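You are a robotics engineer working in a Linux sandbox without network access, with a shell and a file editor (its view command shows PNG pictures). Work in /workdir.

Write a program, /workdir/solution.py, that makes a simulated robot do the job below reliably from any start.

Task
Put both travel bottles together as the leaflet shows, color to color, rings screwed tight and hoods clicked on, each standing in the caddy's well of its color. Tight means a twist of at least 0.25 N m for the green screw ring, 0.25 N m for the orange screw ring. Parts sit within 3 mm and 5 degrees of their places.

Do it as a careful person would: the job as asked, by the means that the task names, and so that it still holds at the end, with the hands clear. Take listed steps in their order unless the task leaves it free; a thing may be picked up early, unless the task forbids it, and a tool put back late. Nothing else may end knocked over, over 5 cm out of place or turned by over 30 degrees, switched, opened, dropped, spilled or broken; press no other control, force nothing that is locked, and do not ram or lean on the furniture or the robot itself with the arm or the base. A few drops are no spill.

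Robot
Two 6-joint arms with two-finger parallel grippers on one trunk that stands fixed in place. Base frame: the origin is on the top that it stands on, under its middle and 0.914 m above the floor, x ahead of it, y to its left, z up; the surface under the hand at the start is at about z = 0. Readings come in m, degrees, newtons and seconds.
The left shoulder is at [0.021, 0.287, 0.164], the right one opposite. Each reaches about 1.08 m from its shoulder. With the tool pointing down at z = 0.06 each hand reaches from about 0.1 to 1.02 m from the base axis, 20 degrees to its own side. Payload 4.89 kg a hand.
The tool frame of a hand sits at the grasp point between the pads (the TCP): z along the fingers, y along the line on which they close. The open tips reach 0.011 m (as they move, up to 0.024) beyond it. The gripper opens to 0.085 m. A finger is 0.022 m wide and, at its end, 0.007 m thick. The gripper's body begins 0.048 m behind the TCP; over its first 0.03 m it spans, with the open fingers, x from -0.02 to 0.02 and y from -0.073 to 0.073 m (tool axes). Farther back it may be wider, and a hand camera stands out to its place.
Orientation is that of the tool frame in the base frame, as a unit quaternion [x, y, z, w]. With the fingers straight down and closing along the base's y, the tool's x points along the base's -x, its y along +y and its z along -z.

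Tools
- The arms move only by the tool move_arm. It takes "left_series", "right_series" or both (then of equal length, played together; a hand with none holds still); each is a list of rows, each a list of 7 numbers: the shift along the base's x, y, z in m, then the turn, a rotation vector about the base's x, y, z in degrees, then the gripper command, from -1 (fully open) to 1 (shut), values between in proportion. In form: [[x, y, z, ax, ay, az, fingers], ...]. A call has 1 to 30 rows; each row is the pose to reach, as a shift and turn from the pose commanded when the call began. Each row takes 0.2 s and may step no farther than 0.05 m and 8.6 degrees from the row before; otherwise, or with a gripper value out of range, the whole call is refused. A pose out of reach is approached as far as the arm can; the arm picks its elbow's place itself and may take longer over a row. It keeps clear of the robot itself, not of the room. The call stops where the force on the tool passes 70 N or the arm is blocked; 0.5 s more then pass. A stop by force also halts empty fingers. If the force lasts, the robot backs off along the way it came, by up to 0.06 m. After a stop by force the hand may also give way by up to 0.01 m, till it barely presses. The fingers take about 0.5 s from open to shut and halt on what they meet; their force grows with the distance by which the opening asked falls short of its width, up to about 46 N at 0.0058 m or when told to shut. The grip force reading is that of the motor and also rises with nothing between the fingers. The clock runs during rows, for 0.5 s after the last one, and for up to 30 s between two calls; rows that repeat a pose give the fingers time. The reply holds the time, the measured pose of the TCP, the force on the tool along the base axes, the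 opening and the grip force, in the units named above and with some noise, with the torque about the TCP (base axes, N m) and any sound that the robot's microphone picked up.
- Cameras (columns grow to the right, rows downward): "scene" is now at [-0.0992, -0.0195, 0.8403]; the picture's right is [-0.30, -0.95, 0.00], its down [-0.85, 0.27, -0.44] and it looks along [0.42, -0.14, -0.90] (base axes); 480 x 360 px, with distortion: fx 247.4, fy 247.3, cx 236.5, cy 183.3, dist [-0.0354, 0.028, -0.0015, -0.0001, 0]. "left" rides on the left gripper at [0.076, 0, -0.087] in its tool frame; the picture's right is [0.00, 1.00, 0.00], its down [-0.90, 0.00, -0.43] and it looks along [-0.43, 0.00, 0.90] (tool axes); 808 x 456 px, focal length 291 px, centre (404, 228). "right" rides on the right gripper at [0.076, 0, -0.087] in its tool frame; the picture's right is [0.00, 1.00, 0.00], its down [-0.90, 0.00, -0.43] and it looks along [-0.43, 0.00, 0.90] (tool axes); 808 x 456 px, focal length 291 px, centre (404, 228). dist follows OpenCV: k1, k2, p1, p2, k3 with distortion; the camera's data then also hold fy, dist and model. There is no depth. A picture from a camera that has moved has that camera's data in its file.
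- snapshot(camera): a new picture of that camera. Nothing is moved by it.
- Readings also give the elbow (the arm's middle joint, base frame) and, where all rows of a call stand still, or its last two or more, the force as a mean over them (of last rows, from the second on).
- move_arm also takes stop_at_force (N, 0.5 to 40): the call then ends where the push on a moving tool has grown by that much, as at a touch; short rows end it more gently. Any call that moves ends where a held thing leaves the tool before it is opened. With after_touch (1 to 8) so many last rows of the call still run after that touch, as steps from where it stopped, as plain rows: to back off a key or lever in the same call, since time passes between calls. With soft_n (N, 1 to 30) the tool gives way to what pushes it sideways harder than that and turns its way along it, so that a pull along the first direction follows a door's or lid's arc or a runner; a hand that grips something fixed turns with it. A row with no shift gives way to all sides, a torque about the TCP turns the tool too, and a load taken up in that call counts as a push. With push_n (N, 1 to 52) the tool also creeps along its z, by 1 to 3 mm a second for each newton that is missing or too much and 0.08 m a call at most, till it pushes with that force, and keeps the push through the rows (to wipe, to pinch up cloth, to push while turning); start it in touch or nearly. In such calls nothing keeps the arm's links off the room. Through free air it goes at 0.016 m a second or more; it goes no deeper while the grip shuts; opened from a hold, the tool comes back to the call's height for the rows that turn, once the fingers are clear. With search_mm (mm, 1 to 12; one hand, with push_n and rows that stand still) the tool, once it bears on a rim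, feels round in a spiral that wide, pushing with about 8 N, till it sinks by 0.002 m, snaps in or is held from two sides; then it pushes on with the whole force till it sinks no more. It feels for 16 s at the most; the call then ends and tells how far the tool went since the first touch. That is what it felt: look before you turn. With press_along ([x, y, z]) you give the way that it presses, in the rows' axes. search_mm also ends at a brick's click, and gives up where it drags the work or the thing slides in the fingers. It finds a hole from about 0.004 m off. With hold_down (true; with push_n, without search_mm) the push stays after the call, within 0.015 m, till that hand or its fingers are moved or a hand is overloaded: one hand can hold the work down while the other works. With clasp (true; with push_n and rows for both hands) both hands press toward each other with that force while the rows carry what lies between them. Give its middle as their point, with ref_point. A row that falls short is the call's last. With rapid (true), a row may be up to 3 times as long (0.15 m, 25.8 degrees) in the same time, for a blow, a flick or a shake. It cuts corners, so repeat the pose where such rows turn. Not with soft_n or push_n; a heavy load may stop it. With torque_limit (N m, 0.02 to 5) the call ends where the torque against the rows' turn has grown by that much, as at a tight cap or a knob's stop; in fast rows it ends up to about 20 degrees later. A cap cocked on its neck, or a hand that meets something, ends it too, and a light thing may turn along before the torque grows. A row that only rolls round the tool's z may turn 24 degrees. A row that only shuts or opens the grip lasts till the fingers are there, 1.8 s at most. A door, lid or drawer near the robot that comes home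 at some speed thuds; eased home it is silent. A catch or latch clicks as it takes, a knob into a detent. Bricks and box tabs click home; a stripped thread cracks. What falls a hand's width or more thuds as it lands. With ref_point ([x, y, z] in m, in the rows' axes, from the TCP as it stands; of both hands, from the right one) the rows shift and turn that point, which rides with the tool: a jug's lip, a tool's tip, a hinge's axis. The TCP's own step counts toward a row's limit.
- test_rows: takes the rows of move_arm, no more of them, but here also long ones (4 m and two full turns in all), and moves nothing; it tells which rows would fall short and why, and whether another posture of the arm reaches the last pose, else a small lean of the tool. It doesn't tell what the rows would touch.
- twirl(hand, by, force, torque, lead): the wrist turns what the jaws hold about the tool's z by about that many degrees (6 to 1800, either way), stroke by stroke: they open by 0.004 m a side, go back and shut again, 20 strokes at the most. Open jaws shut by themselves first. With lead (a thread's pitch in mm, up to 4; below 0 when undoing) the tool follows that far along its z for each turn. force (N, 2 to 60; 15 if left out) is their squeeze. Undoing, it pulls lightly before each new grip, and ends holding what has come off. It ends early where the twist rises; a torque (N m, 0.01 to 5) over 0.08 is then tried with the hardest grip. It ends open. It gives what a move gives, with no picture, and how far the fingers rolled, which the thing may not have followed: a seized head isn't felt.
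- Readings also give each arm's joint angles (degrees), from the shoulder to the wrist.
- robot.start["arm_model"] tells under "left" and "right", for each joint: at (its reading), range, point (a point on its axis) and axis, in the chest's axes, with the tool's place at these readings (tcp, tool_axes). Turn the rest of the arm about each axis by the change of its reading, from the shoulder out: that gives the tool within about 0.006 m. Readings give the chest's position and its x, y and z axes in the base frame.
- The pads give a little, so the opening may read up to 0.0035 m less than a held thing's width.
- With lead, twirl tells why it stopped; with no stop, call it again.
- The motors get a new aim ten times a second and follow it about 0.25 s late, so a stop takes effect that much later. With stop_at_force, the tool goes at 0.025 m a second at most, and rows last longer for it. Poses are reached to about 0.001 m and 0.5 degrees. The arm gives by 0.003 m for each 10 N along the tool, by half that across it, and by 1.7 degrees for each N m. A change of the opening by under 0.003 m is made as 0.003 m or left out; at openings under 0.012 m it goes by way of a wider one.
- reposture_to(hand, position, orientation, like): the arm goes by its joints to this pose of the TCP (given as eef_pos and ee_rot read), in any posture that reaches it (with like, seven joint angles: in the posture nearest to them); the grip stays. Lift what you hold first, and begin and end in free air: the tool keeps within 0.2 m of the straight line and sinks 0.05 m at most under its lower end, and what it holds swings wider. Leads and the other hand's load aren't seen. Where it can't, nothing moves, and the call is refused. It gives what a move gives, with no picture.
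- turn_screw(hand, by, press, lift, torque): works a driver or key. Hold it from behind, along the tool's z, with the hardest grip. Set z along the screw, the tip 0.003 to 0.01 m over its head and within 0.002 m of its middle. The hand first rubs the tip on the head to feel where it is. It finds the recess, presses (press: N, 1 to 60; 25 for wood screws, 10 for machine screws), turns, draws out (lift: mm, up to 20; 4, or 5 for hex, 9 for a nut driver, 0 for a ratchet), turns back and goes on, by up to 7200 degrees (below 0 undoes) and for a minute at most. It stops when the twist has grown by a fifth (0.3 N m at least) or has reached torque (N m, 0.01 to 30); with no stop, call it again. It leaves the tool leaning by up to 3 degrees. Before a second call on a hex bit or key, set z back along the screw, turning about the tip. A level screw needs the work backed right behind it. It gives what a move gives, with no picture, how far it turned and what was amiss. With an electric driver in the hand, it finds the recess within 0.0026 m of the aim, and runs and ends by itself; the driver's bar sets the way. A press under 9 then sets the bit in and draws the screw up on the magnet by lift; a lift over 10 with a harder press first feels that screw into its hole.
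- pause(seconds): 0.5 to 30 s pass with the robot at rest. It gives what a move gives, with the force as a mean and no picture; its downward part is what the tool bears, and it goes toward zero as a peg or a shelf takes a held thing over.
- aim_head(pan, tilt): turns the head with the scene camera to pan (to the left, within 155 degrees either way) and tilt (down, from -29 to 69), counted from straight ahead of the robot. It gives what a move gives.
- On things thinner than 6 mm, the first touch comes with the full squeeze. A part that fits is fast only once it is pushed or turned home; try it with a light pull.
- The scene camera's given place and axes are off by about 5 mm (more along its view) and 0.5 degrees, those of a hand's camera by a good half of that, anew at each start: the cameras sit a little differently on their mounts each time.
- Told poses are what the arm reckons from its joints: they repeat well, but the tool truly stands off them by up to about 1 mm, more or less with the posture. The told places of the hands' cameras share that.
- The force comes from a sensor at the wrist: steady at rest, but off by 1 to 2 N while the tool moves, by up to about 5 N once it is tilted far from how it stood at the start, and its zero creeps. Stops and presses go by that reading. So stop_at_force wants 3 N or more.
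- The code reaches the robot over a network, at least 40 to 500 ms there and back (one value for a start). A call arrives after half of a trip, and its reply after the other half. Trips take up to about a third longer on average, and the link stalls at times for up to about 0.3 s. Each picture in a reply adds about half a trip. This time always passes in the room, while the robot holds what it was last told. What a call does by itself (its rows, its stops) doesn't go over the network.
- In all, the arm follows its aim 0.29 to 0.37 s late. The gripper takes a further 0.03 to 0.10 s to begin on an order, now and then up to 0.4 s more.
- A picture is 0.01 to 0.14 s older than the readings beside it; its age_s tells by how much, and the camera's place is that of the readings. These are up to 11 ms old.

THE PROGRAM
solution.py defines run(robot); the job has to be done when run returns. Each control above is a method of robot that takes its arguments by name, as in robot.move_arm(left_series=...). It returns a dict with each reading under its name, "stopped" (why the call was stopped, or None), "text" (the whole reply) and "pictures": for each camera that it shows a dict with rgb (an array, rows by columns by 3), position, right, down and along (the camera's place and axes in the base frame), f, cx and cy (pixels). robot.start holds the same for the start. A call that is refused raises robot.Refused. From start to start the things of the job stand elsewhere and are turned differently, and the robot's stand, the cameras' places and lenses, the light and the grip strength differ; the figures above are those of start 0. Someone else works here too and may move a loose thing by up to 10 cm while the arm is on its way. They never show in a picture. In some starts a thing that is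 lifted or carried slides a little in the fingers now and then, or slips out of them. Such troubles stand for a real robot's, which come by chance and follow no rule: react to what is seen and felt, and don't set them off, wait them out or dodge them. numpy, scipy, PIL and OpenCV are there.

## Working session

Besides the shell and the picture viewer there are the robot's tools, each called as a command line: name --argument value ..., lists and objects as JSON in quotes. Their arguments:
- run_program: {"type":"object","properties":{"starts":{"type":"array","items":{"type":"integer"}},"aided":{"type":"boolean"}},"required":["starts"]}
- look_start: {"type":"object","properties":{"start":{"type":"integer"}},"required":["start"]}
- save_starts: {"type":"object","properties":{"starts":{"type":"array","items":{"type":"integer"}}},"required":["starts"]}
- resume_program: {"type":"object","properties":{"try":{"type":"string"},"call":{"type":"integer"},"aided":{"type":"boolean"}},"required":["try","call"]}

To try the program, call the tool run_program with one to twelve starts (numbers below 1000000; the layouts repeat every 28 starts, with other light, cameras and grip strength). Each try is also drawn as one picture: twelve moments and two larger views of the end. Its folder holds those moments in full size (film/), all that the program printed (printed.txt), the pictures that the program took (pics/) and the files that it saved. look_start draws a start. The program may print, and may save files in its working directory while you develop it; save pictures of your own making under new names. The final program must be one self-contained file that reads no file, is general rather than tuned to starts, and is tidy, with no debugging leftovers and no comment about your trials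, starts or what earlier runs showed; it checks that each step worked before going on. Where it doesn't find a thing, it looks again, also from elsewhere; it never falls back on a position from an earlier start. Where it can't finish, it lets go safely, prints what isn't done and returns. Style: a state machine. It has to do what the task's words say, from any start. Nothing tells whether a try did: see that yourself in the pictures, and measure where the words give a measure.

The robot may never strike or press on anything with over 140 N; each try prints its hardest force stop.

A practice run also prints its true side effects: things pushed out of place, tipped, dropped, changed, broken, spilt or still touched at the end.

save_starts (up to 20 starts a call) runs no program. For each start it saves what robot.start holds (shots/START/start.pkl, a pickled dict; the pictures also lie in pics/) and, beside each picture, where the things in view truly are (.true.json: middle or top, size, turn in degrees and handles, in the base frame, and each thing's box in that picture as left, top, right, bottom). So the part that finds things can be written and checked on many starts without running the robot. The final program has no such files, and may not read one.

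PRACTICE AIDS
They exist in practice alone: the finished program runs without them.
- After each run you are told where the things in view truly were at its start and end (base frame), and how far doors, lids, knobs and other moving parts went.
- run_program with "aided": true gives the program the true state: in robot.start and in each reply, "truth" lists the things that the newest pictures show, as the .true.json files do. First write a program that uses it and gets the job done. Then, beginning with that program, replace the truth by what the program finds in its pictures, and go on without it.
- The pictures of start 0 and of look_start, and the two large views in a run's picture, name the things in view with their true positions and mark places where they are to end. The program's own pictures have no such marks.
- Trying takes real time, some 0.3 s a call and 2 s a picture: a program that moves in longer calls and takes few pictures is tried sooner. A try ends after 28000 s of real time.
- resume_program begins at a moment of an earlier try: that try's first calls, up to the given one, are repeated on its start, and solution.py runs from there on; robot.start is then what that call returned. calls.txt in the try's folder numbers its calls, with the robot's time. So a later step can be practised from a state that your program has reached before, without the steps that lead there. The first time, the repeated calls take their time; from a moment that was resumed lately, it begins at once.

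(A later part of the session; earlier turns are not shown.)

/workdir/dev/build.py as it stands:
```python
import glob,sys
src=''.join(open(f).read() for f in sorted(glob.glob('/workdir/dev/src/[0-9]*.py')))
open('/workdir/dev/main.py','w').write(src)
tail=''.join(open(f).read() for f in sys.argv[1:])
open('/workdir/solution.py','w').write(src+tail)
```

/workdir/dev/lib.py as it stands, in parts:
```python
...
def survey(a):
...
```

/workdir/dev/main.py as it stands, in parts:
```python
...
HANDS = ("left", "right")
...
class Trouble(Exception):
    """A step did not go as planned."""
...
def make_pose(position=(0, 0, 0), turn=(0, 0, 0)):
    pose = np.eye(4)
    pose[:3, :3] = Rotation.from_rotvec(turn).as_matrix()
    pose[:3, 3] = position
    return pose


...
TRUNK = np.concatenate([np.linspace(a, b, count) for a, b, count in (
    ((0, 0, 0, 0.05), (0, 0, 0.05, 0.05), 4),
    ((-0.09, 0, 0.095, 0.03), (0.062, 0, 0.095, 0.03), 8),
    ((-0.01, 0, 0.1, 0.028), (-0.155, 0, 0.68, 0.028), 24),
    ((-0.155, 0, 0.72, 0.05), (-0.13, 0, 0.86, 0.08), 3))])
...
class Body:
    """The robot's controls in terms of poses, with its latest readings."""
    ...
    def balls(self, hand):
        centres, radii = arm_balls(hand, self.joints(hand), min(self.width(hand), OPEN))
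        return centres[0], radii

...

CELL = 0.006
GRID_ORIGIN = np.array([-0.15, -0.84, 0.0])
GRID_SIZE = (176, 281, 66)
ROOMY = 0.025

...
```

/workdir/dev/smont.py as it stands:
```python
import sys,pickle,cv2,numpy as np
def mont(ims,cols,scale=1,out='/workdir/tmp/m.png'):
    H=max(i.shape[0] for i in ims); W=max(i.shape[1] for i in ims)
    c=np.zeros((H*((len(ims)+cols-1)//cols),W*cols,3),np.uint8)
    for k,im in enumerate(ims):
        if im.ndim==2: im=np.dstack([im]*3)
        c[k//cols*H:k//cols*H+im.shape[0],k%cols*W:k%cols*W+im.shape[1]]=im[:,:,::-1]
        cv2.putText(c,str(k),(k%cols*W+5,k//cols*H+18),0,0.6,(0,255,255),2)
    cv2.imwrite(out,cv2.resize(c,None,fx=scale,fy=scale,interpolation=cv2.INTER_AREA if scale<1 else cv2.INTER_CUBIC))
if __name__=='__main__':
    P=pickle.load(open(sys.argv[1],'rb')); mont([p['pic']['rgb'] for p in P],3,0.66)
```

run_program --starts '[1,3,4,5,6,7,8,11,19,21,25,26]' --aided true

```text
start 1: the program ran to its end; ended at 51 s after 34 calls; force stops 0; side effects: none; picture: runs/018_start1/film.png
truly, at the start (base frame, m): bottle caddy middle [0.422, 0.147, 0.019], turned -142.0 degrees; green travel bottle middle [0.17, 0.049, 0.053], turned -76.0 degrees; bottle vent middle [0.249, 0.137, 0.036], turned 90.0 degrees; bottle teat middle [0.165, 0.156, 0.02], turned 87.0 degrees; orange travel bottle middle [0.22, 0.343, 0.053], turned 115.0 degrees; bottle vent middle [0.264, -0.069, 0.036], turned 72.0 degrees; bottle teat middle [0.206, 0.221, 0.02], turned 13.0 degrees; green screw ring middle [0.183, -0.117, 0.01], turned -86.0 degrees; green bottle hood middle [0.037, -0.164, 0.028], turned -104.0 degrees; orange bottle hood middle [0.37, -0.278, 0.028], turned 5.0 degrees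; label printer plug middle [0.63, 0.04, 0.068], turned 90.0 degrees; bottle leaflet middle [0.429, 0.525, 0.133], turned -90.0 degrees; stretch wrap roll middle [0.7, -0.15, 0.075], turned 90.0 degrees; scanner cradle plug middle [0.63, 0.28, 0.068], turned 90.0 degrees; label roll cover middle [0.828, 0.02, 0.111], turned to -0.0 degrees (shut 0.0, open 100.0); drying stand middle [0.38, -0.075, 0.034], turned -90.0 degrees
truly, at the end (base frame, m): bottle caddy middle [0.422, 0.147, 0.019], turned -142.0 degrees; green travel bottle middle [0.17, 0.049, 0.053], turned -76.0 degrees; bottle vent middle [0.249, 0.137, 0.036], turned 90.0 degrees; bottle teat middle [0.165, 0.156, 0.02], turned 87.0 degrees; orange travel bottle middle [0.22, 0.343, 0.053], turned 115.0 degrees; bottle vent middle [0.264, -0.069, 0.036], turned 72.0 degrees; bottle teat middle [0.206, 0.221, 0.02], turned 13.0 degrees; green screw ring middle [0.183, -0.117, 0.01], turned -86.0 degrees; green bottle hood middle [0.037, -0.164, 0.028], turned -104.0 degrees; orange screw ring middle [0.261, 0.551, 0.01], turned -101.0 degrees; orange bottle hood middle [0.37, -0.278, 0.028], turned 5.0 degrees; pothos cutting middle [0.446, -0.586, 0.115], turned 90.0 degrees; bottle leaflet middle [0.429, 0.525, 0.133], turned -90.0 degrees; glass plant bowl middle [0.445, -0.6, 0.063], turned 90.0 degrees
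truly, parts that move: label roll cover turns from 0 (shut) to 100 (open) degrees: -0 at the start, -0 to -0 on the way, -0 at the end

start 3: the program ran to its end; ended at 50 s after 34 calls; force stops 0; side effects: none; picture: runs/018_start3/film.png
truly, at the start (base frame, m): bottle caddy middle [0.432, -0.031, 0.019], turned -93.0 degrees; green travel bottle middle [0.23, -0.079, 0.053], turned -149.0 degrees; bottle vent middle [0.311, -0.308, 0.036], turned 32.0 degrees; bottle teat middle [0.385, -0.365, 0.02], turned -157.0 degrees; orange travel bottle middle [0.227, 0.106, 0.053], turned 115.0 degrees; bottle vent middle [0.065, -0.069, 0.036], turned 82.0 degrees; bottle teat middle [0.3, 0.255, 0.02], turned 9.0 degrees; green screw ring middle [0.311, -0.211, 0.01], turned 23.0 degrees; green bottle hood middle [0.215, -0.399, 0.028], turned 79.0 degrees; orange screw ring middle [0.328, 0.141, 0.01], turned -166.0 degrees; orange bottle hood middle [0.571, -0.315, 0.028], turned -19.0 degrees; scanner cradle plug middle [0.68, 0.13, 0.068], turned 90.0 degrees; label printer plug middle [0.68, -0.11, 0.068], turned 90.0 degrees; scanner cradle cord middle [0.738, 0.123, 0.011]; drying stand middle [0.43, -0.225, 0.034], turned -90.0 degrees; bottle leaflet middle [0.484, 0.32, 0.133], turned -90.0 degrees
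truly, at the end (base frame, m): bottle caddy middle [0.432, -0.031, 0.019], turned -93.0 degrees; green travel bottle middle [0.23, -0.079, 0.053], turned -149.0 degrees; bottle vent middle [0.311, -0.308, 0.036], turned 32.0 degrees; bottle teat middle [0.385, -0.365, 0.02], turned -157.0 degrees; orange travel bottle middle [0.227, 0.106, 0.053], turned 115.0 degrees; bottle vent middle [0.065, -0.069, 0.036], turned 82.0 degrees; bottle teat middle [0.3, 0.255, 0.02], turned 9.0 degrees; green screw ring middle [0.311, -0.211, 0.01], turned 23.0 degrees; green bottle hood middle [0.215, -0.399, 0.028], turned 79.0 degrees; orange screw ring middle [0.328, 0.141, 0.01], turned -166.0 degrees; orange bottle hood middle [0.571, -0.315, 0.028], turned -19.0 degrees; bottle leaflet middle [0.484, 0.32, 0.133], turned -90.0 degrees; sealed water bottle middle [0.65, 0.59, 0.101], turned 90.0 degrees; pothos cutting middle [0.496, -0.736, 0.115], turned 90.0 degrees; drying stand middle [0.43, -0.225, 0.034], turned -90.0 degrees; glass plant bowl middle [0.495, -0.75, 0.063], turned 90.0 degrees
truly, parts that move: label roll cover turns from 0 (shut) to 100 (open) degrees: -0 at the start, -0 to -0 on the way, -0 at the end; label text dial turns from -60 (shut) to 60 (open) degrees: -60 at the start, -60 to -60 on the way, -60 at the end

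start 4: the program ran to its end; ended at 62 s after 34 calls; force stops 0; side effects: none; picture: runs/018_start4/film.png
truly, at the start (base frame, m): bottle caddy middle [0.306, -0.067, 0.019], turned -16.0 degrees; green travel bottle middle [0.138, -0.05, 0.053], turned 165.0 degrees; bottle vent middle [0.349, 0.049, 0.036], turned -7.0 degrees; bottle teat middle [0.528, -0.023, 0.02], turned -69.0 degrees; orange travel bottle middle [0.003, 0.107, 0.053], turned 109.0 degrees; bottle vent middle [0.489, -0.285, 0.036], turned 111.0 degrees; bottle teat middle [0.272, 0.061, 0.02], turned -55.0 degrees; green screw ring middle [0.143, -0.192, 0.01], turned 80.0 degrees; orange screw ring middle [0.232, 0.39, 0.01], turned 167.0 degrees; orange bottle hood middle [0.294, -0.27, 0.028], turned -156.0 degrees; label printer plug middle [0.63, -0.11, 0.068], turned 90.0 degrees; stretch wrap roll middle [0.7, -0.3, 0.075], turned 90.0 degrees; packing tape roll middle [0.73, -0.42, 0.024], turned 90.0 degrees; pothos cutting middle [0.446, -0.736, 0.115], turned 90.0 degrees; drying stand middle [0.38, -0.225, 0.034], turned -90.0 degrees; scanner cradle cord middle [0.688, 0.123, 0.011]
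truly, at the end (base frame, m): bottle caddy middle [0.306, -0.067, 0.019], turned -16.0 degrees; green travel bottle middle [0.138, -0.05, 0.053], turned 165.0 degrees; bottle vent middle [0.349, 0.049, 0.036], turned -7.0 degrees; bottle teat middle [0.528, -0.023, 0.02], turned -69.0 degrees; orange travel bottle middle [0.003, 0.107, 0.053], turned 109.0 degrees; bottle vent middle [0.489, -0.285, 0.036], turned 111.0 degrees; bottle teat middle [0.272, 0.061, 0.02], turned -55.0 degrees; green screw ring middle [0.143, -0.192, 0.01], turned 80.0 degrees; green bottle hood middle [0.273, -0.466, 0.028], turned -35.0 degrees; orange screw ring middle [0.232, 0.39, 0.01], turned 167.0 degrees; orange bottle hood middle [0.294, -0.27, 0.028], turned -156.0 degrees; bottle leaflet middle [0.421, 0.337, 0.133], turned -91.0 degrees; sealed water bottle middle [0.6, 0.59, 0.101], turned 90.0 degrees; pothos cutting middle [0.446, -0.736, 0.115], turned 90.0 degrees; stretch wrap roll middle [0.7, -0.3, 0.075], turned 90.0 degrees; drying stand middle [0.38, -0.225, 0.034], turned -90.0 degrees
truly, parts that move: label roll cover turns from 0 (shut) to 100 (open) degrees: -0 at the start, -0 to -0 on the way, -0 at the end

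start 5: the program ran to its end; ended at 52 s after 34 calls; force stops 0; side effects: none; picture: runs/018_start5/film.png
truly, at the start (base frame, m): bottle caddy middle [0.252, -0.122, 0.019], turned -147.0 degrees; green travel bottle middle [0.208, -0.282, 0.053], turned -59.0 degrees; bottle vent middle [0.338, -0.254, 0.036], turned 158.0 degrees; bottle teat middle [0.427, -0.503, 0.02], turned -178.0 degrees; orange travel bottle middle [0.182, 0.016, 0.053], turned 166.0 degrees; bottle vent middle [0.522, -0.16, 0.036], turned 71.0 degrees; bottle teat middle [0.139, 0.277, 0.02], turned -7.0 degrees; green screw ring middle [0.191, -0.55, 0.01], turned 119.0 degrees; green bottle hood middle [0.243, -0.401, 0.028], turned 35.0 degrees; orange screw ring middle [0.172, 0.158, 0.01], turned -37.0 degrees; orange bottle hood middle [0.345, -0.396, 0.028], turned -159.0 degrees; drying stand middle [0.43, -0.325, 0.034], turned -90.0 degrees; bottle leaflet middle [0.43, 0.227, 0.133], turned -74.0 degrees; label printer cord middle [0.752, -0.217, 0.011]
truly, at the end (base frame, m): bottle caddy middle [0.252, -0.122, 0.019], turned -147.0 degrees; green travel bottle middle [0.208, -0.282, 0.053], turned -59.0 degrees; bottle vent middle [0.338, -0.254, 0.036], turned 158.0 degrees; bottle teat middle [0.427, -0.503, 0.02], turned -178.0 degrees; orange travel bottle middle [0.182, 0.016, 0.053], turned 166.0 degrees; bottle vent middle [0.522, -0.16, 0.036], turned 71.0 degrees; bottle teat middle [0.139, 0.277, 0.02], turned -7.0 degrees; green screw ring middle [0.191, -0.55, 0.01], turned 119.0 degrees; green bottle hood middle [0.243, -0.401, 0.028], turned 35.0 degrees; orange screw ring middle [0.172, 0.158, 0.01], turned -37.0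 degrees; orange bottle hood middle [0.345, -0.396, 0.028], turned -159.0 degrees; sealed water bottle middle [0.65, 0.49, 0.101], turned 90.0 degrees; drying stand middle [0.43, -0.325, 0.034], turned -90.0 degrees; bottle leaflet middle [0.43, 0.227, 0.133], turned -74.0 degrees; stretch wrap roll middle [0.75, -0.4, 0.075], turned 90.0 degrees
truly, parts that move: label roll cover turns from 0 (shut) to 100 (open) degrees: -0 at the start, -0 to -0 on the way, -0 at the end

start 6: the program ran to its end; ended at 53 s after 34 calls; force stops 0; side effects: none; picture: runs/018_start6/film.png
truly, at the start (base frame, m): bottle caddy middle [0.231, -0.022, 0.019], turned 140.0 degrees; green travel bottle middle [0.385, -0.077, 0.053], turned -74.0 degrees; bottle vent middle [0.577, -0.234, 0.036], turned 33.0 degrees; bottle teat middle [0.326, -0.371, 0.02], turned -123.0 degrees; orange travel bottle middle [0.211, 0.409, 0.053], turned 179.0 degrees; bottle vent middle [0.456, 0.023, 0.036], turned 74.0 degrees; bottle teat middle [0.271, 0.31, 0.02], turned -18.0 degrees; green screw ring middle [0.215, -0.377, 0.01], turned 108.0 degrees; orange screw ring middle [0.176, 0.304, 0.01], turned 52.0 degrees; orange bottle hood middle [0.228, -0.237, 0.028], turned -94.0 degrees; bottle leaflet middle [0.491, 0.323, 0.133], turned -88.0 degrees; drying stand middle [0.43, -0.225, 0.034], turned -90.0 degrees; stretch wrap roll middle [0.75, -0.3, 0.075], turned 90.0 degrees; scanner cradle cord middle [0.738, 0.123, 0.011]; label printer cord middle [0.752, -0.118, 0.011]; sealed water bottle middle [0.65, 0.59, 0.101], turned 90.0 degrees
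truly, at the end (base frame, m): bottle caddy middle [0.231, -0.022, 0.019], turned 140.0 degrees; green travel bottle middle [0.385, -0.077, 0.053], turned -74.0 degrees; bottle vent middle [0.577, -0.234, 0.036], turned 33.0 degrees; bottle teat middle [0.326, -0.371, 0.02], turned -123.0 degrees; orange travel bottle middle [0.211, 0.409, 0.053], turned 179.0 degrees; bottle vent middle [0.456, 0.023, 0.036], turned 74.0 degrees; bottle teat middle [0.271, 0.31, 0.02], turned -18.0 degrees; green screw ring middle [0.215, -0.377, 0.01], turned 108.0 degrees; green bottle hood middle [0.052, -0.279, 0.028], turned 79.0 degrees; orange screw ring middle [0.176, 0.304, 0.01], turned 52.0 degrees; orange bottle hood middle [0.228, -0.237, 0.028], turned -94.0 degrees; bottle leaflet middle [0.491, 0.323, 0.133], turned -88.0 degrees; pothos cutting middle [0.496, -0.736, 0.115], turned 90.0 degrees; drying stand middle [0.43, -0.225, 0.034], turned -90.0 degrees; glass plant bowl middle [0.495, -0.75, 0.063], turned 90.0 degrees
truly, parts that move: label roll cover turns from 0 (shut) to 100 (open) degrees: -0 at the start, -0 to -0 on the way, -0 at the end

start 7: the program ran to its end; ended at 61 s after 34 calls; force stops 0; side effects: none; picture: runs/018_start7/film.png
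truly, at the start (base frame, m): bottle caddy middle [0.228, -0.052, 0.019], turned 80.0 degrees; green travel bottle middle [0.366, -0.098, 0.053], turned -83.0 degrees; bottle vent middle [0.402, -0.019, 0.036], turned -169.0 degrees; bottle teat middle [0.534, -0.284, 0.02], turned 90.0 degrees; orange travel bottle middle [0.112, 0.067, 0.053], turned 13.0 degrees; bottle vent middle [0.449, -0.471, 0.036], turned -178.0 degrees; bottle teat middle [0.055, 0.269, 0.02], turned 179.0 degrees; green screw ring middle [0.016, -0.289, 0.01], turned -7.0 degrees; green bottle hood middle [0.185, -0.228, 0.028], turned -92.0 degrees; orange screw ring middle [0.254, 0.105, 0.01], turned 13.0 degrees; orange bottle hood middle [0.278, -0.253, 0.028], turned -79.0 degrees; scanner cradle plug middle [0.63, 0.08, 0.068], turned 90.0 degrees; stretch wrap roll middle [0.7, -0.35, 0.075], turned 90.0 degrees; card terminal plug middle [0.63, 0.3, 0.068], turned 90.0 degrees; bottle leaflet middle [0.412, 0.284, 0.133], turned -90.0 degrees; scanner cradle cord middle [0.688, 0.073, 0.011]
truly, at the end (base frame, m): bottle caddy middle [0.228, -0.052, 0.019], turned 80.0 degrees; green travel bottle middle [0.366, -0.098, 0.053], turned -83.0 degrees; bottle vent middle [0.402, -0.019, 0.036], turned -169.0 degrees; bottle teat middle [0.534, -0.284, 0.02], turned 90.0 degrees; orange travel bottle middle [0.112, 0.067, 0.053], turned 13.0 degrees; bottle vent middle [0.449, -0.471, 0.036], turned -178.0 degrees; bottle teat middle [0.055, 0.269, 0.02], turned 179.0 degrees; green screw ring middle [0.016, -0.289, 0.01], turned -7.0 degrees; green bottle hood middle [0.185, -0.228, 0.028], turned -92.0 degrees; orange screw ring middle [0.254, 0.105, 0.01], turned 13.0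 degrees; orange bottle hood middle [0.278, -0.253, 0.028], turned -79.0 degrees; sealed water bottle middle [0.6, 0.54, 0.101], turned 90.0 degrees; bottle leaflet middle [0.412, 0.284, 0.133], turned -90.0 degrees; stretch wrap roll middle [0.7, -0.35, 0.075], turned 90.0 degrees; drying stand middle [0.38, -0.275, 0.034], turned -90.0 degrees; pothos cutting middle [0.446, -0.786, 0.115], turned 90.0 degrees
truly, parts that move: label roll cover turns from 0 (shut) to 100 (open) degrees: -0 at the start, -0 to -0 on the way, -0 at the end; label text dial turns from -60 (shut) to 60 (open) degrees: -60 at the start, -60 to -60 on the way, -60 at the end

start 8: the program ran to its end; ended at 57 s after 34 calls; force stops 0; side effects: none; picture: runs/018_start8/film.png
truly, at the start (base frame, m): bottle caddy middle [0.329, -0.112, 0.019], turned 89.0 degrees; green travel bottle middle [0.245, -0.513, 0.053], turned -140.0 degrees; bottle vent middle [0.349, -0.452, 0.036], turned 170.0 degrees; bottle teat middle [0.331, -0.549, 0.02], turned -138.0 degrees; orange travel bottle middle [0.102, 0.094, 0.053], turned 146.0 degrees; bottle vent middle [0.423, -0.156, 0.036], turned -178.0 degrees; bottle teat middle [0.176, 0.279, 0.02], turned -154.0 degrees; green screw ring middle [0.192, -0.146, 0.01], turned -69.0 degrees; green bottle hood middle [0.519, -0.275, 0.028], turned -18.0 degrees; orange screw ring middle [0.204, 0.018, 0.01], turned 126.0 degrees; orange bottle hood middle [0.247, -0.308, 0.028], turned -72.0 degrees; pothos cutting middle [0.496, -0.836, 0.115], turned 90.0 degrees; paper plate middle [0.31, -0.875, 0.01], turned 90.0 degrees; glass plant bowl middle [0.495, -0.85, 0.063], turned 90.0 degrees; chocolate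 cookie middle [0.318, -0.882, 0.011], turned 90.0 degrees; bottle leaflet middle [0.403, 0.221, 0.133], turned -84.0 degrees
truly, at the end (base frame, m): bottle caddy middle [0.329, -0.112, 0.019], turned 89.0 degrees; green travel bottle middle [0.245, -0.513, 0.053], turned -140.0 degrees; bottle vent middle [0.349, -0.452, 0.036], turned 170.0 degrees; bottle teat middle [0.331, -0.549, 0.02], turned -138.0 degrees; orange travel bottle middle [0.102, 0.094, 0.053], turned 146.0 degrees; bottle vent middle [0.423, -0.156, 0.036], turned -178.0 degrees; bottle teat middle [0.176, 0.279, 0.02], turned -154.0 degrees; green screw ring middle [0.192, -0.146, 0.01], turned -69.0 degrees; green bottle hood middle [0.519, -0.275, 0.028], turned -18.0 degrees; orange screw ring middle [0.204, 0.018, 0.01], turned 126.0 degrees; orange bottle hood middle [0.247, -0.308, 0.028], turned -72.0 degrees; sealed water bottle middle [0.65, 0.49, 0.101], turned 90.0 degrees; drying stand middle [0.43, -0.325, 0.034], turned -90.0 degrees; bottle leaflet middle [0.403, 0.221, 0.133], turned -84.0 degrees; stretch wrap roll middle [0.75, -0.4, 0.075], turned 90.0 degrees
truly, parts that move: label roll cover turns from 0 (shut) to 100 (open) degrees: -0 at the start, -0 to -0 on the way, -0 at the end

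start 11: the program ran to its end; ended at 49 s after 34 calls; force stops 0; side effects: none; picture: runs/018_start11/film.png
truly, at the start (base frame, m): bottle caddy middle [0.391, -0.066, 0.019], turned 176.0 degrees; green travel bottle middle [0.195, 0.011, 0.053], turned 27.0 degrees; bottle vent middle [0.343, -0.197, 0.036], turned -16.0 degrees; bottle teat middle [0.288, -0.386, 0.02], turned -84.0 degrees; orange travel bottle middle [0.167, 0.156, 0.053], turned -175.0 degrees; bottle vent middle [0.559, -0.235, 0.036], turned 85.0 degrees; bottle teat middle [0.301, 0.067, 0.02], turned -103.0 degrees; green screw ring middle [0.247, -0.153, 0.01], turned -86.0 degrees; green bottle hood middle [0.018, -0.227, 0.028], turned 58.0 degrees; orange screw ring middle [0.279, 0.4, 0.01], turned 58.0 degrees; orange bottle hood middle [0.238, -0.286, 0.028], turned -66.0 degrees; stretch wrap roll middle [0.75, -0.3, 0.075], turned 90.0 degrees; packing tape roll middle [0.78, -0.42, 0.024], turned 90.0 degrees; pothos cutting middle [0.496, -0.736, 0.115], turned 90.0 degrees; glass plant bowl middle [0.495, -0.75, 0.063], turned 90.0 degrees; drying stand middle [0.43, -0.225, 0.034], turned -90.0 degrees
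truly, at the end (base frame, m): bottle caddy middle [0.391, -0.066, 0.019], turned 176.0 degrees; green travel bottle middle [0.195, 0.011, 0.053], turned 27.0 degrees; bottle vent middle [0.343, -0.197, 0.036], turned -16.0 degrees; bottle teat middle [0.288, -0.386, 0.02], turned -84.0 degrees; orange travel bottle middle [0.167, 0.156, 0.053], turned -175.0 degrees; bottle teat middle [0.301, 0.067, 0.02], turned -103.0 degrees; green screw ring middle [0.247, -0.153, 0.01], turned -86.0 degrees; green bottle hood middle [0.018, -0.227, 0.028], turned 58.0 degrees; orange screw ring middle [0.279, 0.4, 0.01], turned 58.0 degrees; orange bottle hood middle [0.238, -0.286, 0.028], turned -66.0 degrees; bottle leaflet middle [0.459, 0.354, 0.133], turned -89.0 degrees; sealed water bottle middle [0.65, 0.59, 0.101], turned 90.0 degrees; pothos cutting middle [0.496, -0.736, 0.115], turned 90.0 degrees; drying stand middle [0.43, -0.225, 0.034], turned -90.0 degrees; glass plant bowl middle [0.495, -0.75, 0.063], turned 90.0 degrees
truly, parts that move: label roll cover turns from 0 (shut) to 100 (open) degrees: -0 at the start, -0 to -0 on the way, -0 at the end

start 19: the program ran to its end; ended at 54 s after 34 calls; force stops 0; side effects: none; picture: runs/018_start19/film.png
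truly, at the start (base frame, m): bottle caddy middle [0.378, 0.065, 0.019], turned 46.0 degrees; green travel bottle middle [0.261, -0.099, 0.053], turned -116.0 degrees; bottle vent middle [0.12, -0.281, 0.036], turned 33.0 degrees; bottle teat middle [0.119, -0.034, 0.02], turned -29.0 degrees; orange travel bottle middle [0.281, 0.234, 0.053], turned 122.0 degrees; bottle vent middle [0.453, -0.211, 0.016], turned 11.0 degrees; bottle teat middle [0.043, 0.24, 0.02], turned 143.0 degrees; green screw ring middle [0.23, -0.204, 0.01], turned -16.0 degrees; green bottle hood middle [0.176, 0.083, 0.028], turned -156.0 degrees; orange screw ring middle [0.17, 0.263, 0.01], turned 13.0 degrees; orange bottle hood middle [0.395, -0.289, 0.028], turned 158.0 degrees; card terminal plug middle [0.68, 0.45, 0.068], turned 90.0 degrees; scanner cradle plug middle [0.68, 0.23, 0.068], turned 90.0 degrees; bottle leaflet middle [0.471, 0.472, 0.133], turned -85.0 degrees; drying stand middle [0.415, -0.128, 0.034], turned -87.0 degrees; scanner cradle cord middle [0.738, 0.223, 0.011]
truly, at the end (base frame, m): bottle caddy middle [0.378, 0.065, 0.019], turned 46.0 degrees; green travel bottle middle [0.261, -0.099, 0.053], turned -116.0 degrees; bottle vent middle [0.12, -0.281, 0.036], turned 33.0 degrees; bottle teat middle [0.119, -0.034, 0.02], turned -29.0 degrees; orange travel bottle middle [0.281, 0.234, 0.053], turned 122.0 degrees; bottle vent middle [0.453, -0.211, 0.016], turned 11.0 degrees; bottle teat middle [0.043, 0.24, 0.02], turned 143.0 degrees; green screw ring middle [0.23, -0.204, 0.01], turned -16.0 degrees; green bottle hood middle [0.176, 0.083, 0.028], turned -156.0 degrees; orange screw ring middle [0.17, 0.263, 0.01], turned 13.0 degrees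; orange bottle hood middle [0.395, -0.289, 0.028], turned 158.0 degrees; bottle leaflet middle [0.471, 0.472, 0.133], turned -85.0 degrees; pothos cutting middle [0.496, -0.636, 0.115], turned 90.0 degrees; glass plant bowl middle [0.495, -0.65, 0.063], turned 90.0 degrees
truly, parts that move: label roll cover turns from 0 (shut) to 100 (open) degrees: -0 at the start, -0 to -0 on the way, -0 at the end

start 21: the program ran to its end; ended at 59 s after 34 calls; force stops 0; side effects: none; picture: runs/018_start21/film.png
truly, at the start (base frame, m): bottle caddy middle [0.231, 0.175, 0.019], turned 168.0 degrees; green travel bottle middle [0.364, -0.194, 0.053], turned -178.0 degrees; bottle vent middle [0.496, -0.016, 0.036], turned -99.0 degrees; bottle teat middle [0.423, 0.098, 0.02], turned 70.0 degrees; orange travel bottle middle [0.266, 0.552, 0.053], turned -173.0 degrees; bottle vent middle [0.31, 0.071, 0.036], turned 0.0 degrees; bottle teat middle [0.029, 0.283, 0.02], turned 153.0 degrees; green screw ring middle [0.207, 0.047, 0.01], turned -112.0 degrees; green bottle hood middle [0.099, -0.106, 0.028], turned 60.0 degrees; orange bottle hood middle [0.236, -0.166, 0.028], turned 44.0 degrees; bottle leaflet middle [0.447, 0.51, 0.133], turned -91.0 degrees; drying stand middle [0.38, -0.075, 0.034], turned -90.0 degrees; stretch wrap roll middle [0.7, -0.15, 0.075], turned 90.0 degrees; label printer cord middle [0.702, 0.032, 0.011]; label roll cover middle [0.828, 0.02, 0.111], turned to -0.0 degrees (shut 0.0, open 100.0); packing tape roll middle [0.73, -0.27, 0.024], turned 90.0 degrees
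truly, at the end (base frame, m): bottle caddy middle [0.231, 0.175, 0.019], turned 168.0 degrees; green travel bottle middle [0.364, -0.194, 0.053], turned -178.0 degrees; bottle vent middle [0.496, -0.016, 0.036], turned -99.0 degrees; bottle teat middle [0.423, 0.098, 0.02], turned 70.0 degrees; orange travel bottle middle [0.266, 0.552, 0.053], turned -173.0 degrees; bottle vent middle [0.31, 0.071, 0.036], turned 0.0 degrees; bottle teat middle [0.029, 0.283, 0.02], turned 153.0 degrees; green screw ring middle [0.207, 0.047, 0.01], turned -112.0 degrees; green bottle hood middle [0.099, -0.106, 0.028], turned 60.0 degrees; orange screw ring middle [0.178, 0.497, 0.01], turned -118.0 degrees; orange bottle hood middle [0.236, -0.166, 0.028], turned 44.0 degrees; pothos cutting middle [0.446, -0.586, 0.115], turned 90.0 degrees; bottle leaflet middle [0.447, 0.51, 0.133], turned -91.0 degrees; glass plant bowl middle [0.445, -0.6, 0.063], turned 90.0 degrees
truly, parts that move: label roll cover turns from 0 (shut) to 100 (open) degrees: -0 at the start, -0 to -0 on the way, -0 at the end

start 25: the program ran to its end; ended at 50 s after 34 calls; force stops 0; side effects: none; picture: runs/018_start25/film.png
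truly, at the start (base frame, m): bottle caddy middle [0.173, 0.083, 0.019], turned -169.0 degrees; green travel bottle middle [0.397, 0.1, 0.053], turned 21.0 degrees; bottle vent middle [0.164, -0.271, 0.036], turned -42.0 degrees; bottle teat middle [0.013, 0.087, 0.02], turned -90.0 degrees; orange travel bottle middle [0.256, 0.239, 0.053], turned 136.0 degrees; bottle vent middle [0.457, -0.108, 0.036], turned 133.0 degrees; green screw ring middle [0.287, -0.032, 0.01], turned -103.0 degrees; green bottle hood middle [0.139, -0.13, 0.028], turned -85.0 degrees; orange screw ring middle [0.204, 0.548, 0.01], turned -163.0 degrees; orange bottle hood middle [0.072, -0.24, 0.028], turned -3.0 degrees; scanner cradle plug middle [0.63, 0.28, 0.068], turned 90.0 degrees; stretch wrap roll middle [0.7, -0.15, 0.075], turned 90.0 degrees; scanner cradle cord middle [0.688, 0.273, 0.011]; label printer plug middle [0.63, 0.04, 0.068], turned 90.0 degrees; packing tape roll middle [0.73, -0.27, 0.024], turned 90.0 degrees; card terminal plug middle [0.63, 0.5, 0.068], turned 90.0 degrees
truly, at the end (base frame, m): bottle caddy middle [0.173, 0.083, 0.019], turned -169.0 degrees; green travel bottle middle [0.397, 0.1, 0.053], turned 21.0 degrees; bottle vent middle [0.164, -0.271, 0.036], turned -42.0 degrees; bottle teat middle [0.013, 0.087, 0.02], turned -90.0 degrees; orange travel bottle middle [0.256, 0.239, 0.053], turned 136.0 degrees; bottle vent middle [0.457, -0.108, 0.036], turned 133.0 degrees; bottle teat middle [0.154, 0.245, 0.02], turned -40.0 degrees; green screw ring middle [0.287, -0.032, 0.01], turned -103.0 degrees; green bottle hood middle [0.139, -0.13, 0.028], turned -85.0 degrees; orange screw ring middle [0.204, 0.548, 0.01], turned -163.0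 degrees; orange bottle hood middle [0.072, -0.24, 0.028], turned -3.0 degrees; pothos cutting middle [0.446, -0.586, 0.115], turned 90.0 degrees; bottle leaflet middle [0.412, 0.484, 0.133], turned -90.0 degrees; glass plant bowl middle [0.445, -0.6, 0.063], turned 90.0 degrees; sealed water bottle middle [0.6, 0.74, 0.101], turned 90.0 degrees
truly, parts that move: label roll cover turns from 0 (shut) to 100 (open) degrees: -0 at the start, -0 to -0 on the way, -0 at the end; scan button slides from 0 (shut) to 2 (open) mm: -0 at the start, -0 to -0 on the way, -0 at the end

start 26: the program ran to its end; ended at 53 s after 34 calls; force stops 0; side effects: none; picture: runs/018_start26/film.png
truly, at the start (base frame, m): bottle caddy middle [0.312, -0.142, 0.019], turned 101.0 degrees; green travel bottle middle [0.259, 0.105, 0.053], turned -77.0 degrees; bottle vent middle [0.408, 0.073, 0.036], turned -14.0 degrees; bottle teat middle [0.271, 0.017, 0.02], turned 180.0 degrees; orange travel bottle middle [0.057, 0.192, 0.053], turned -56.0 degrees; bottle vent middle [0.449, -0.277, 0.036], turned -78.0 degrees; bottle teat middle [0.195, 0.226, 0.02], turned 61.0 degrees; green screw ring middle [0.069, -0.1, 0.01], turned -97.0 degrees; orange screw ring middle [0.33, 0.349, 0.01], turned 66.0 degrees; orange bottle hood middle [0.334, -0.334, 0.028], turned -76.0 degrees; stretch wrap roll middle [0.75, -0.2, 0.075], turned 90.0 degrees; packing tape roll middle [0.78, -0.32, 0.024], turned 90.0 degrees; label printer plug middle [0.68, -0.01, 0.068], turned 90.0 degrees; drying stand middle [0.43, -0.125, 0.034], turned -90.0 degrees; label roll cover middle [0.878, -0.03, 0.111], turned to -0.0 degrees (shut 0.0, open 100.0); label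 printer cord middle [0.752, -0.018, 0.011]
truly, at the end (base frame, m): bottle caddy middle [0.312, -0.142, 0.019], turned 101.0 degrees; green travel bottle middle [0.259, 0.105, 0.053], turned -77.0 degrees; bottle vent middle [0.408, 0.073, 0.036], turned -14.0 degrees; bottle teat middle [0.271, 0.017, 0.02], turned 180.0 degrees; orange travel bottle middle [0.057, 0.192, 0.053], turned -56.0 degrees; bottle vent middle [0.449, -0.277, 0.036], turned -78.0 degrees; bottle teat middle [0.195, 0.226, 0.02], turned 61.0 degrees; green screw ring middle [0.069, -0.1, 0.01], turned -97.0 degrees; green bottle hood middle [0.16, -0.338, 0.028], turned 68.0 degrees; orange screw ring middle [0.33, 0.349, 0.01], turned 66.0 degrees; orange bottle hood middle [0.334, -0.334, 0.028], turned -76.0 degrees; bottle leaflet middle [0.497, 0.378, 0.133], turned -93.0 degrees; pothos cutting middle [0.496, -0.636, 0.115], turned 90.0 degrees; glass plant bowl middle [0.495, -0.65, 0.063], turned 90.0 degrees
truly, parts that move: label roll cover turns from 0 (shut) to 100 (open) degrees: -0 at the start, -0 to -0 on the way, -0 at the end
```

```bash
cd /workdir/dev/src
cat > 20_picture.py <<'E'
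# ---------------------------------------------------------------- pictures

class Picture:
    """A hand camera's picture, with the robot's own outline in it."""

    def __init__(self, hand, shot, body, mounts):
        self.hand, self.mounts = hand, mounts
        self.rgb = np.asarray(shot["rgb"])
        self.size = self.rgb.shape[1::-1]
        self.lens = np.array([[shot["f"], 0, shot["cx"] - 0.5],
                              [0, shot["f"], shot["cy"] - 0.5], [0, 0, 1]])
        self.told = make_pose(shot["position"])
        axes = np.column_stack([shot["right"], shot["down"], shot["along"]])
        self.told[:3, :3] = Rotation.from_matrix(axes).as_matrix()
        self.tool = body.pose(hand)
        self.robot = np.vstack([TRUNK] + [np.column_stack(body.balls(h)) for h in HANDS])

    @property
    def pose(self):
        return self.told @ self.mounts[self.hand]

    def project(self, points):
        """Pixels and depths of points."""
        pose = self.pose
        seen = (points - pose[:3, 3]) @ pose[:3, :3] @ self.lens.T
        return seen[..., :2] / np.maximum(seen[..., 2:], 1e-4), seen[..., 2]

    def cast(self, pixels, height=0.0, pose=None):
        """Where the rays through pixels meet a level plane."""
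        pose = self.pose if pose is None else pose
        rays = ((pixels - self.lens[:2, 2]) / self.lens[0, 0]) @ pose[:3, :2].T + pose[:3, 2]
        return pose[:3, 3] + rays * (height - pose[2, 3]) / np.minimum(rays[..., 2:], -1e-3)

    def sample(self, image, pixels):
        """The image's values at pixels; zero outside it."""
        flat = np.clip(pixels, -9, 9999).astype(np.float32).reshape(-1, pixels.shape[-2], 2)
        values = cv2.remap(image, flat, None, cv2.INTER_LINEAR)
        return values.reshape(pixels.shape[:-1] + image.shape[2:])

    def plane(self, height, cell):
        """The homography from the cells of a level grid to pixels."""
        to_camera = np.linalg.inv(self.pose)[:3]
        grid = np.array([[0, cell, GRID_ORIGIN[0]], [cell, 0, GRID_ORIGIN[1]], [0, 0, height], [0, 0, 1]])
        return self.lens @ to_camera @ grid

    def flatten(self, image, height, cell):
        """The image as it falls on a level grid; rows run along x, columns along y."""
        rows, columns = (int(round(n * CELL / cell)) for n in GRID_SIZE[:2])
        plane = self.plane(height, cell)
        flat = cv2.warpPerspective(image, plane, (columns, rows),
                                   flags=cv2.INTER_LINEAR | cv2.WARP_INVERSE_MAP)
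        flat[np.add.outer(plane[2, 1] * np.arange(rows), plane[2, 0] * np.arange(columns))
             < 0.02 - plane[2, 2]] = 0
        return flat


E
cat > 25_map.py <<'E'
# ---------------------------------------------------------------- calibration and the map

GRAIN = 0.002


def grain(picture):
    """The counter's fine texture as seen from above, evened out in contrast."""
    grey = cv2.cvtColor(picture.rgb, cv2.COLOR_RGB2GRAY).astype(np.float32)
    flat = np.log(picture.flatten(grey, 0.0, GRAIN) + 20)
    detail = cv2.GaussianBlur(flat, (0, 0), 0.8) - cv2.GaussianBlur(flat, (0, 0), 2.5)
    detail /= np.sqrt(cv2.GaussianBlur(detail ** 2, (0, 0), 3) + 0.008 ** 2)
    inside = np.zeros(grey.shape, np.float32)
    inside[4:-4, 4:-4] = 1
    return np.tanh(detail) * picture.flatten(inside, 0.0, GRAIN)


def likeness(a, b, spread):
    """Local correlation of two textures."""
    def mean(image):
        return cv2.GaussianBlur(image, (0, 0), spread)
    return mean(a * b) / np.sqrt((mean(a * a) + 0.03) * (mean(b * b) + 0.03))


def apart(pictures):
    """Index pairs of pictures that were taken from different places."""
    return [(i, j) for i, j in itertools.combinations(range(len(pictures)), 2)
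            if np.linalg.norm(pictures[i].told[:3, 3] - pictures[j].told[:3, 3]) > 0.08]


def calibrate(pictures, mounts):
    """Corrects the cameras' mounts so that all pictures agree on the counter's texture."""
    for levels in (1, 0):
        textures = [(128 + 120 * grain(picture)).astype(np.uint8) for picture in pictures]
        spots = np.mgrid[10:textures[0].shape[1] - 10:22, 10:textures[0].shape[0] - 10:22]
        spots = spots.reshape(2, -1).T.astype(np.float32)
        lively = [cv2.blur(cv2.absdiff(t, 128), (21, 21))[tuple(spots.astype(int).T[::-1])] > 50
                  for t in textures]
        matches = []
        for i, j in apart(pictures):
            here = spots[lively[i] & lively[j]]
            if len(here) < 10:
                continue
            there, found, error = cv2.calcOpticalFlowPyrLK(
                textures[i], textures[j], here, None, winSize=(21, 21), maxLevel=levels)
            good = (found[:, 0] > 0) & (error[:, 0] < 36) & (np.abs(there - here).max(1) < 8)
            if good.sum() >= 5:
                matches.append([(k, cv2.perspectiveTransform(
                    cells[good][None].astype(float), pictures[k].plane(0.0, GRAIN))[0])
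                    for k, cells in ((i, here), (j, there))])
        if sum(len(match[0][1]) for match in matches) < 200:
            raise Trouble("the counter shows too little texture to calibrate the cameras")

        def trial_mounts(values):
            return {hand: make_pose(v[:3] / 1000, v[3:] / 500) for hand, v in zip(HANDS, values.reshape(2, 6))}

        def misfit(values):
            trial = trial_mounts(values)
            errors = [np.subtract(*(pictures[k].cast(pixels, 0.0, pictures[k].told @ trial[pictures[k].hand])
                                    for k, pixels in match))[:, :2].ravel() for match in matches]
            return np.concatenate([1000 * np.concatenate(errors), 0.1 * values])

        mounts.update(trial_mounts(least_squares(misfit, np.zeros(12), loss="soft_l1").x))


def bare_counter(pictures):
    """For each picture, the cells in which it sees the same texture as two others do."""
    textures = [grain(picture) for picture in pictures]
    votes = np.zeros((len(pictures), *textures[0].shape), np.uint8)
    for i, j in apart(pictures):
        alike = likeness(textures[i], textures[j], 3.0) > 0.62
        votes[[i, j]] += alike
    disc = cv2.getStructuringElement(cv2.MORPH_ELLIPSE, (7, 7))
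    return [cv2.morphologyEx((vote >= 2).astype(np.uint8), cv2.MORPH_OPEN, disc) for vote in votes]


E
cat >> 00_head.py <<'E'
CELL = 0.006
GRID_ORIGIN = np.array([-0.15, -0.84, 0.0])
GRID_SIZE = (176, 281, 66)


E
python3 - <<'E'
s=open('40_plan.py').read()
s=s.replace('''CELL = 0.006
GRID_ORIGIN = np.array([-0.15, -0.84, 0.0])
GRID_SIZE = (176, 281, 66)
''','')
open('40_plan.py','w').write(s)
E
cd /workdir; cat > dev/off.py <<'E'
import sys; sys.path.insert(0,'/workdir/dev')
import pickle,glob,time,os,json
import main
from main import *
from smont import mont
np.set_printoptions(precision=4,suppress=True,linewidth=170)
class Fake:
    def __init__(s,r): s.start=r
def load(f,mounts=None):
    P=pickle.load(open(f,'rb')); mounts=mounts or {h:np.eye(4) for h in HANDS}
    pics=[Picture(p['hand'],p['pic'],Body(Fake(p['reading'])),mounts) for p in P]
    T={}
    for p,q in zip(P,pics):
        q.truth=p['truth']; q.reading=p['reading']
        for t in p['truth'] or []:
            if 'centre' in t and 'size' in t: T[t['name'],round(t['centre'][0]*25),round(t['centre'][1]*25)]=t
    return pics,mounts,list(T.values())
SURVEYS=sorted(glob.glob('/workdir/runs/01[78]*/survey.pkl'),key=lambda f:int(f.split('start')[1].split('/')[0]))
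def name(f): return f.split('/')[-2]
def mstr(m): return ' | '.join(str(np.round(np.r_[m[h][:3,3]*1000,Rotation.from_matrix(m[h][:3,:3]).as_rotvec(degrees=True)],2)) for h in HANDS)
E
python3 dev/build.py dev/tail_survey.py; cat > tmp/t1.py <<'E'
import sys; sys.path.insert(0,'/workdir/dev')
from off import *
ls=main.least_squares
def spy(*a,**k):
    r=ls(*a,**k); print('   n',len(r.fun),'med',np.median(np.abs(r.fun)).round(2),'p90',np.percentile(np.abs(r.fun),90).round(2),r.x.round(1)); return r
main.least_squares=spy
for f in SURVEYS[:4]:
    pics,m,T=load(f); t=time.time(); calibrate(pics,m); print(name(f),mstr(m),time.time()-t)
t=time.time(); B=bare_counter(pics); print(time.time()-t)
ims=[]
for p,b in list(zip(pics,B))[4:16]:
    o=p.flatten(p.rgb,0,GRAIN).copy(); o[b>0,2]=255; ims.append(o)
mont(ims,3,0.66)
E
python3 tmp/t1.py
```

```text
   n 14032 med 0.27 p90 0.77 [ 1.2 -2.6  2.7 -1.7  3.7 -0.  -1.1 -1.4  5.2  0.6  1.6  2.6]
   n 15350 med 0.33 p90 0.83 [ 1.3 -2.9  2.6 -2.   3.6 -0.1 -1.1 -1.4  5.2  0.7  1.6  2.6]
017_start0 [ 1.34 -2.87  2.63 -0.22  0.42 -0.01] | [-1.12 -1.35  5.21  0.08  0.18  0.3 ] 1.7398691177368164
   n 11608 med 0.36 p90 1.05 [ 0.8 -1.1  7.8 -0.9  3.7 -1.8 -0.7 -0.2 -3.1  3.  -2.   1.5]
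   n 15904 med 0.4 p90 1.1 [ 0.8 -1.2  8.1 -0.7  3.8 -1.3 -0.7 -0.2 -3.3  3.  -2.   1.4]
018_start1 [ 0.76 -1.2   8.07 -0.08  0.43 -0.15] | [-0.68 -0.22 -3.28  0.34 -0.23  0.16] 2.041346788406372
   n 12348 med 0.27 p90 0.73 [-0.6 -0.1 11.5 -0.6  1.4  1.4 -1.  -1.3 -3.2 -1.5  0.9 -1.5]
   n 14910 med 0.3 p90 0.72 [-0.6 -0.1 11.6 -0.7  1.4  1.3 -1.  -1.3 -3.2 -1.5  0.9 -1.5]
018_start3 [-0.56 -0.06 11.62 -0.08  0.16  0.15] | [-1.01 -1.26 -3.24 -0.17  0.1  -0.17] 1.837317705154419
   n 13260 med 0.49 p90 1.32 [-0.2 -1.2 -0.8 -5.9 -0.   1.5  0.5  0.9 -1.7 -3.3 -1.6 -0.4]
   n 13010 med 0.51 p90 1.3 [-0.1 -1.3 -0.7 -6.  -0.2  1.4  0.6  1.  -1.7 -3.3 -1.7 -0.4]
018_start4 [-0.06 -1.29 -0.73 -0.68 -0.02  0.16] | [ 0.55  0.97 -1.72 -0.38 -0.19 -0.05] 1.6233298778533936
0.729248046875
```

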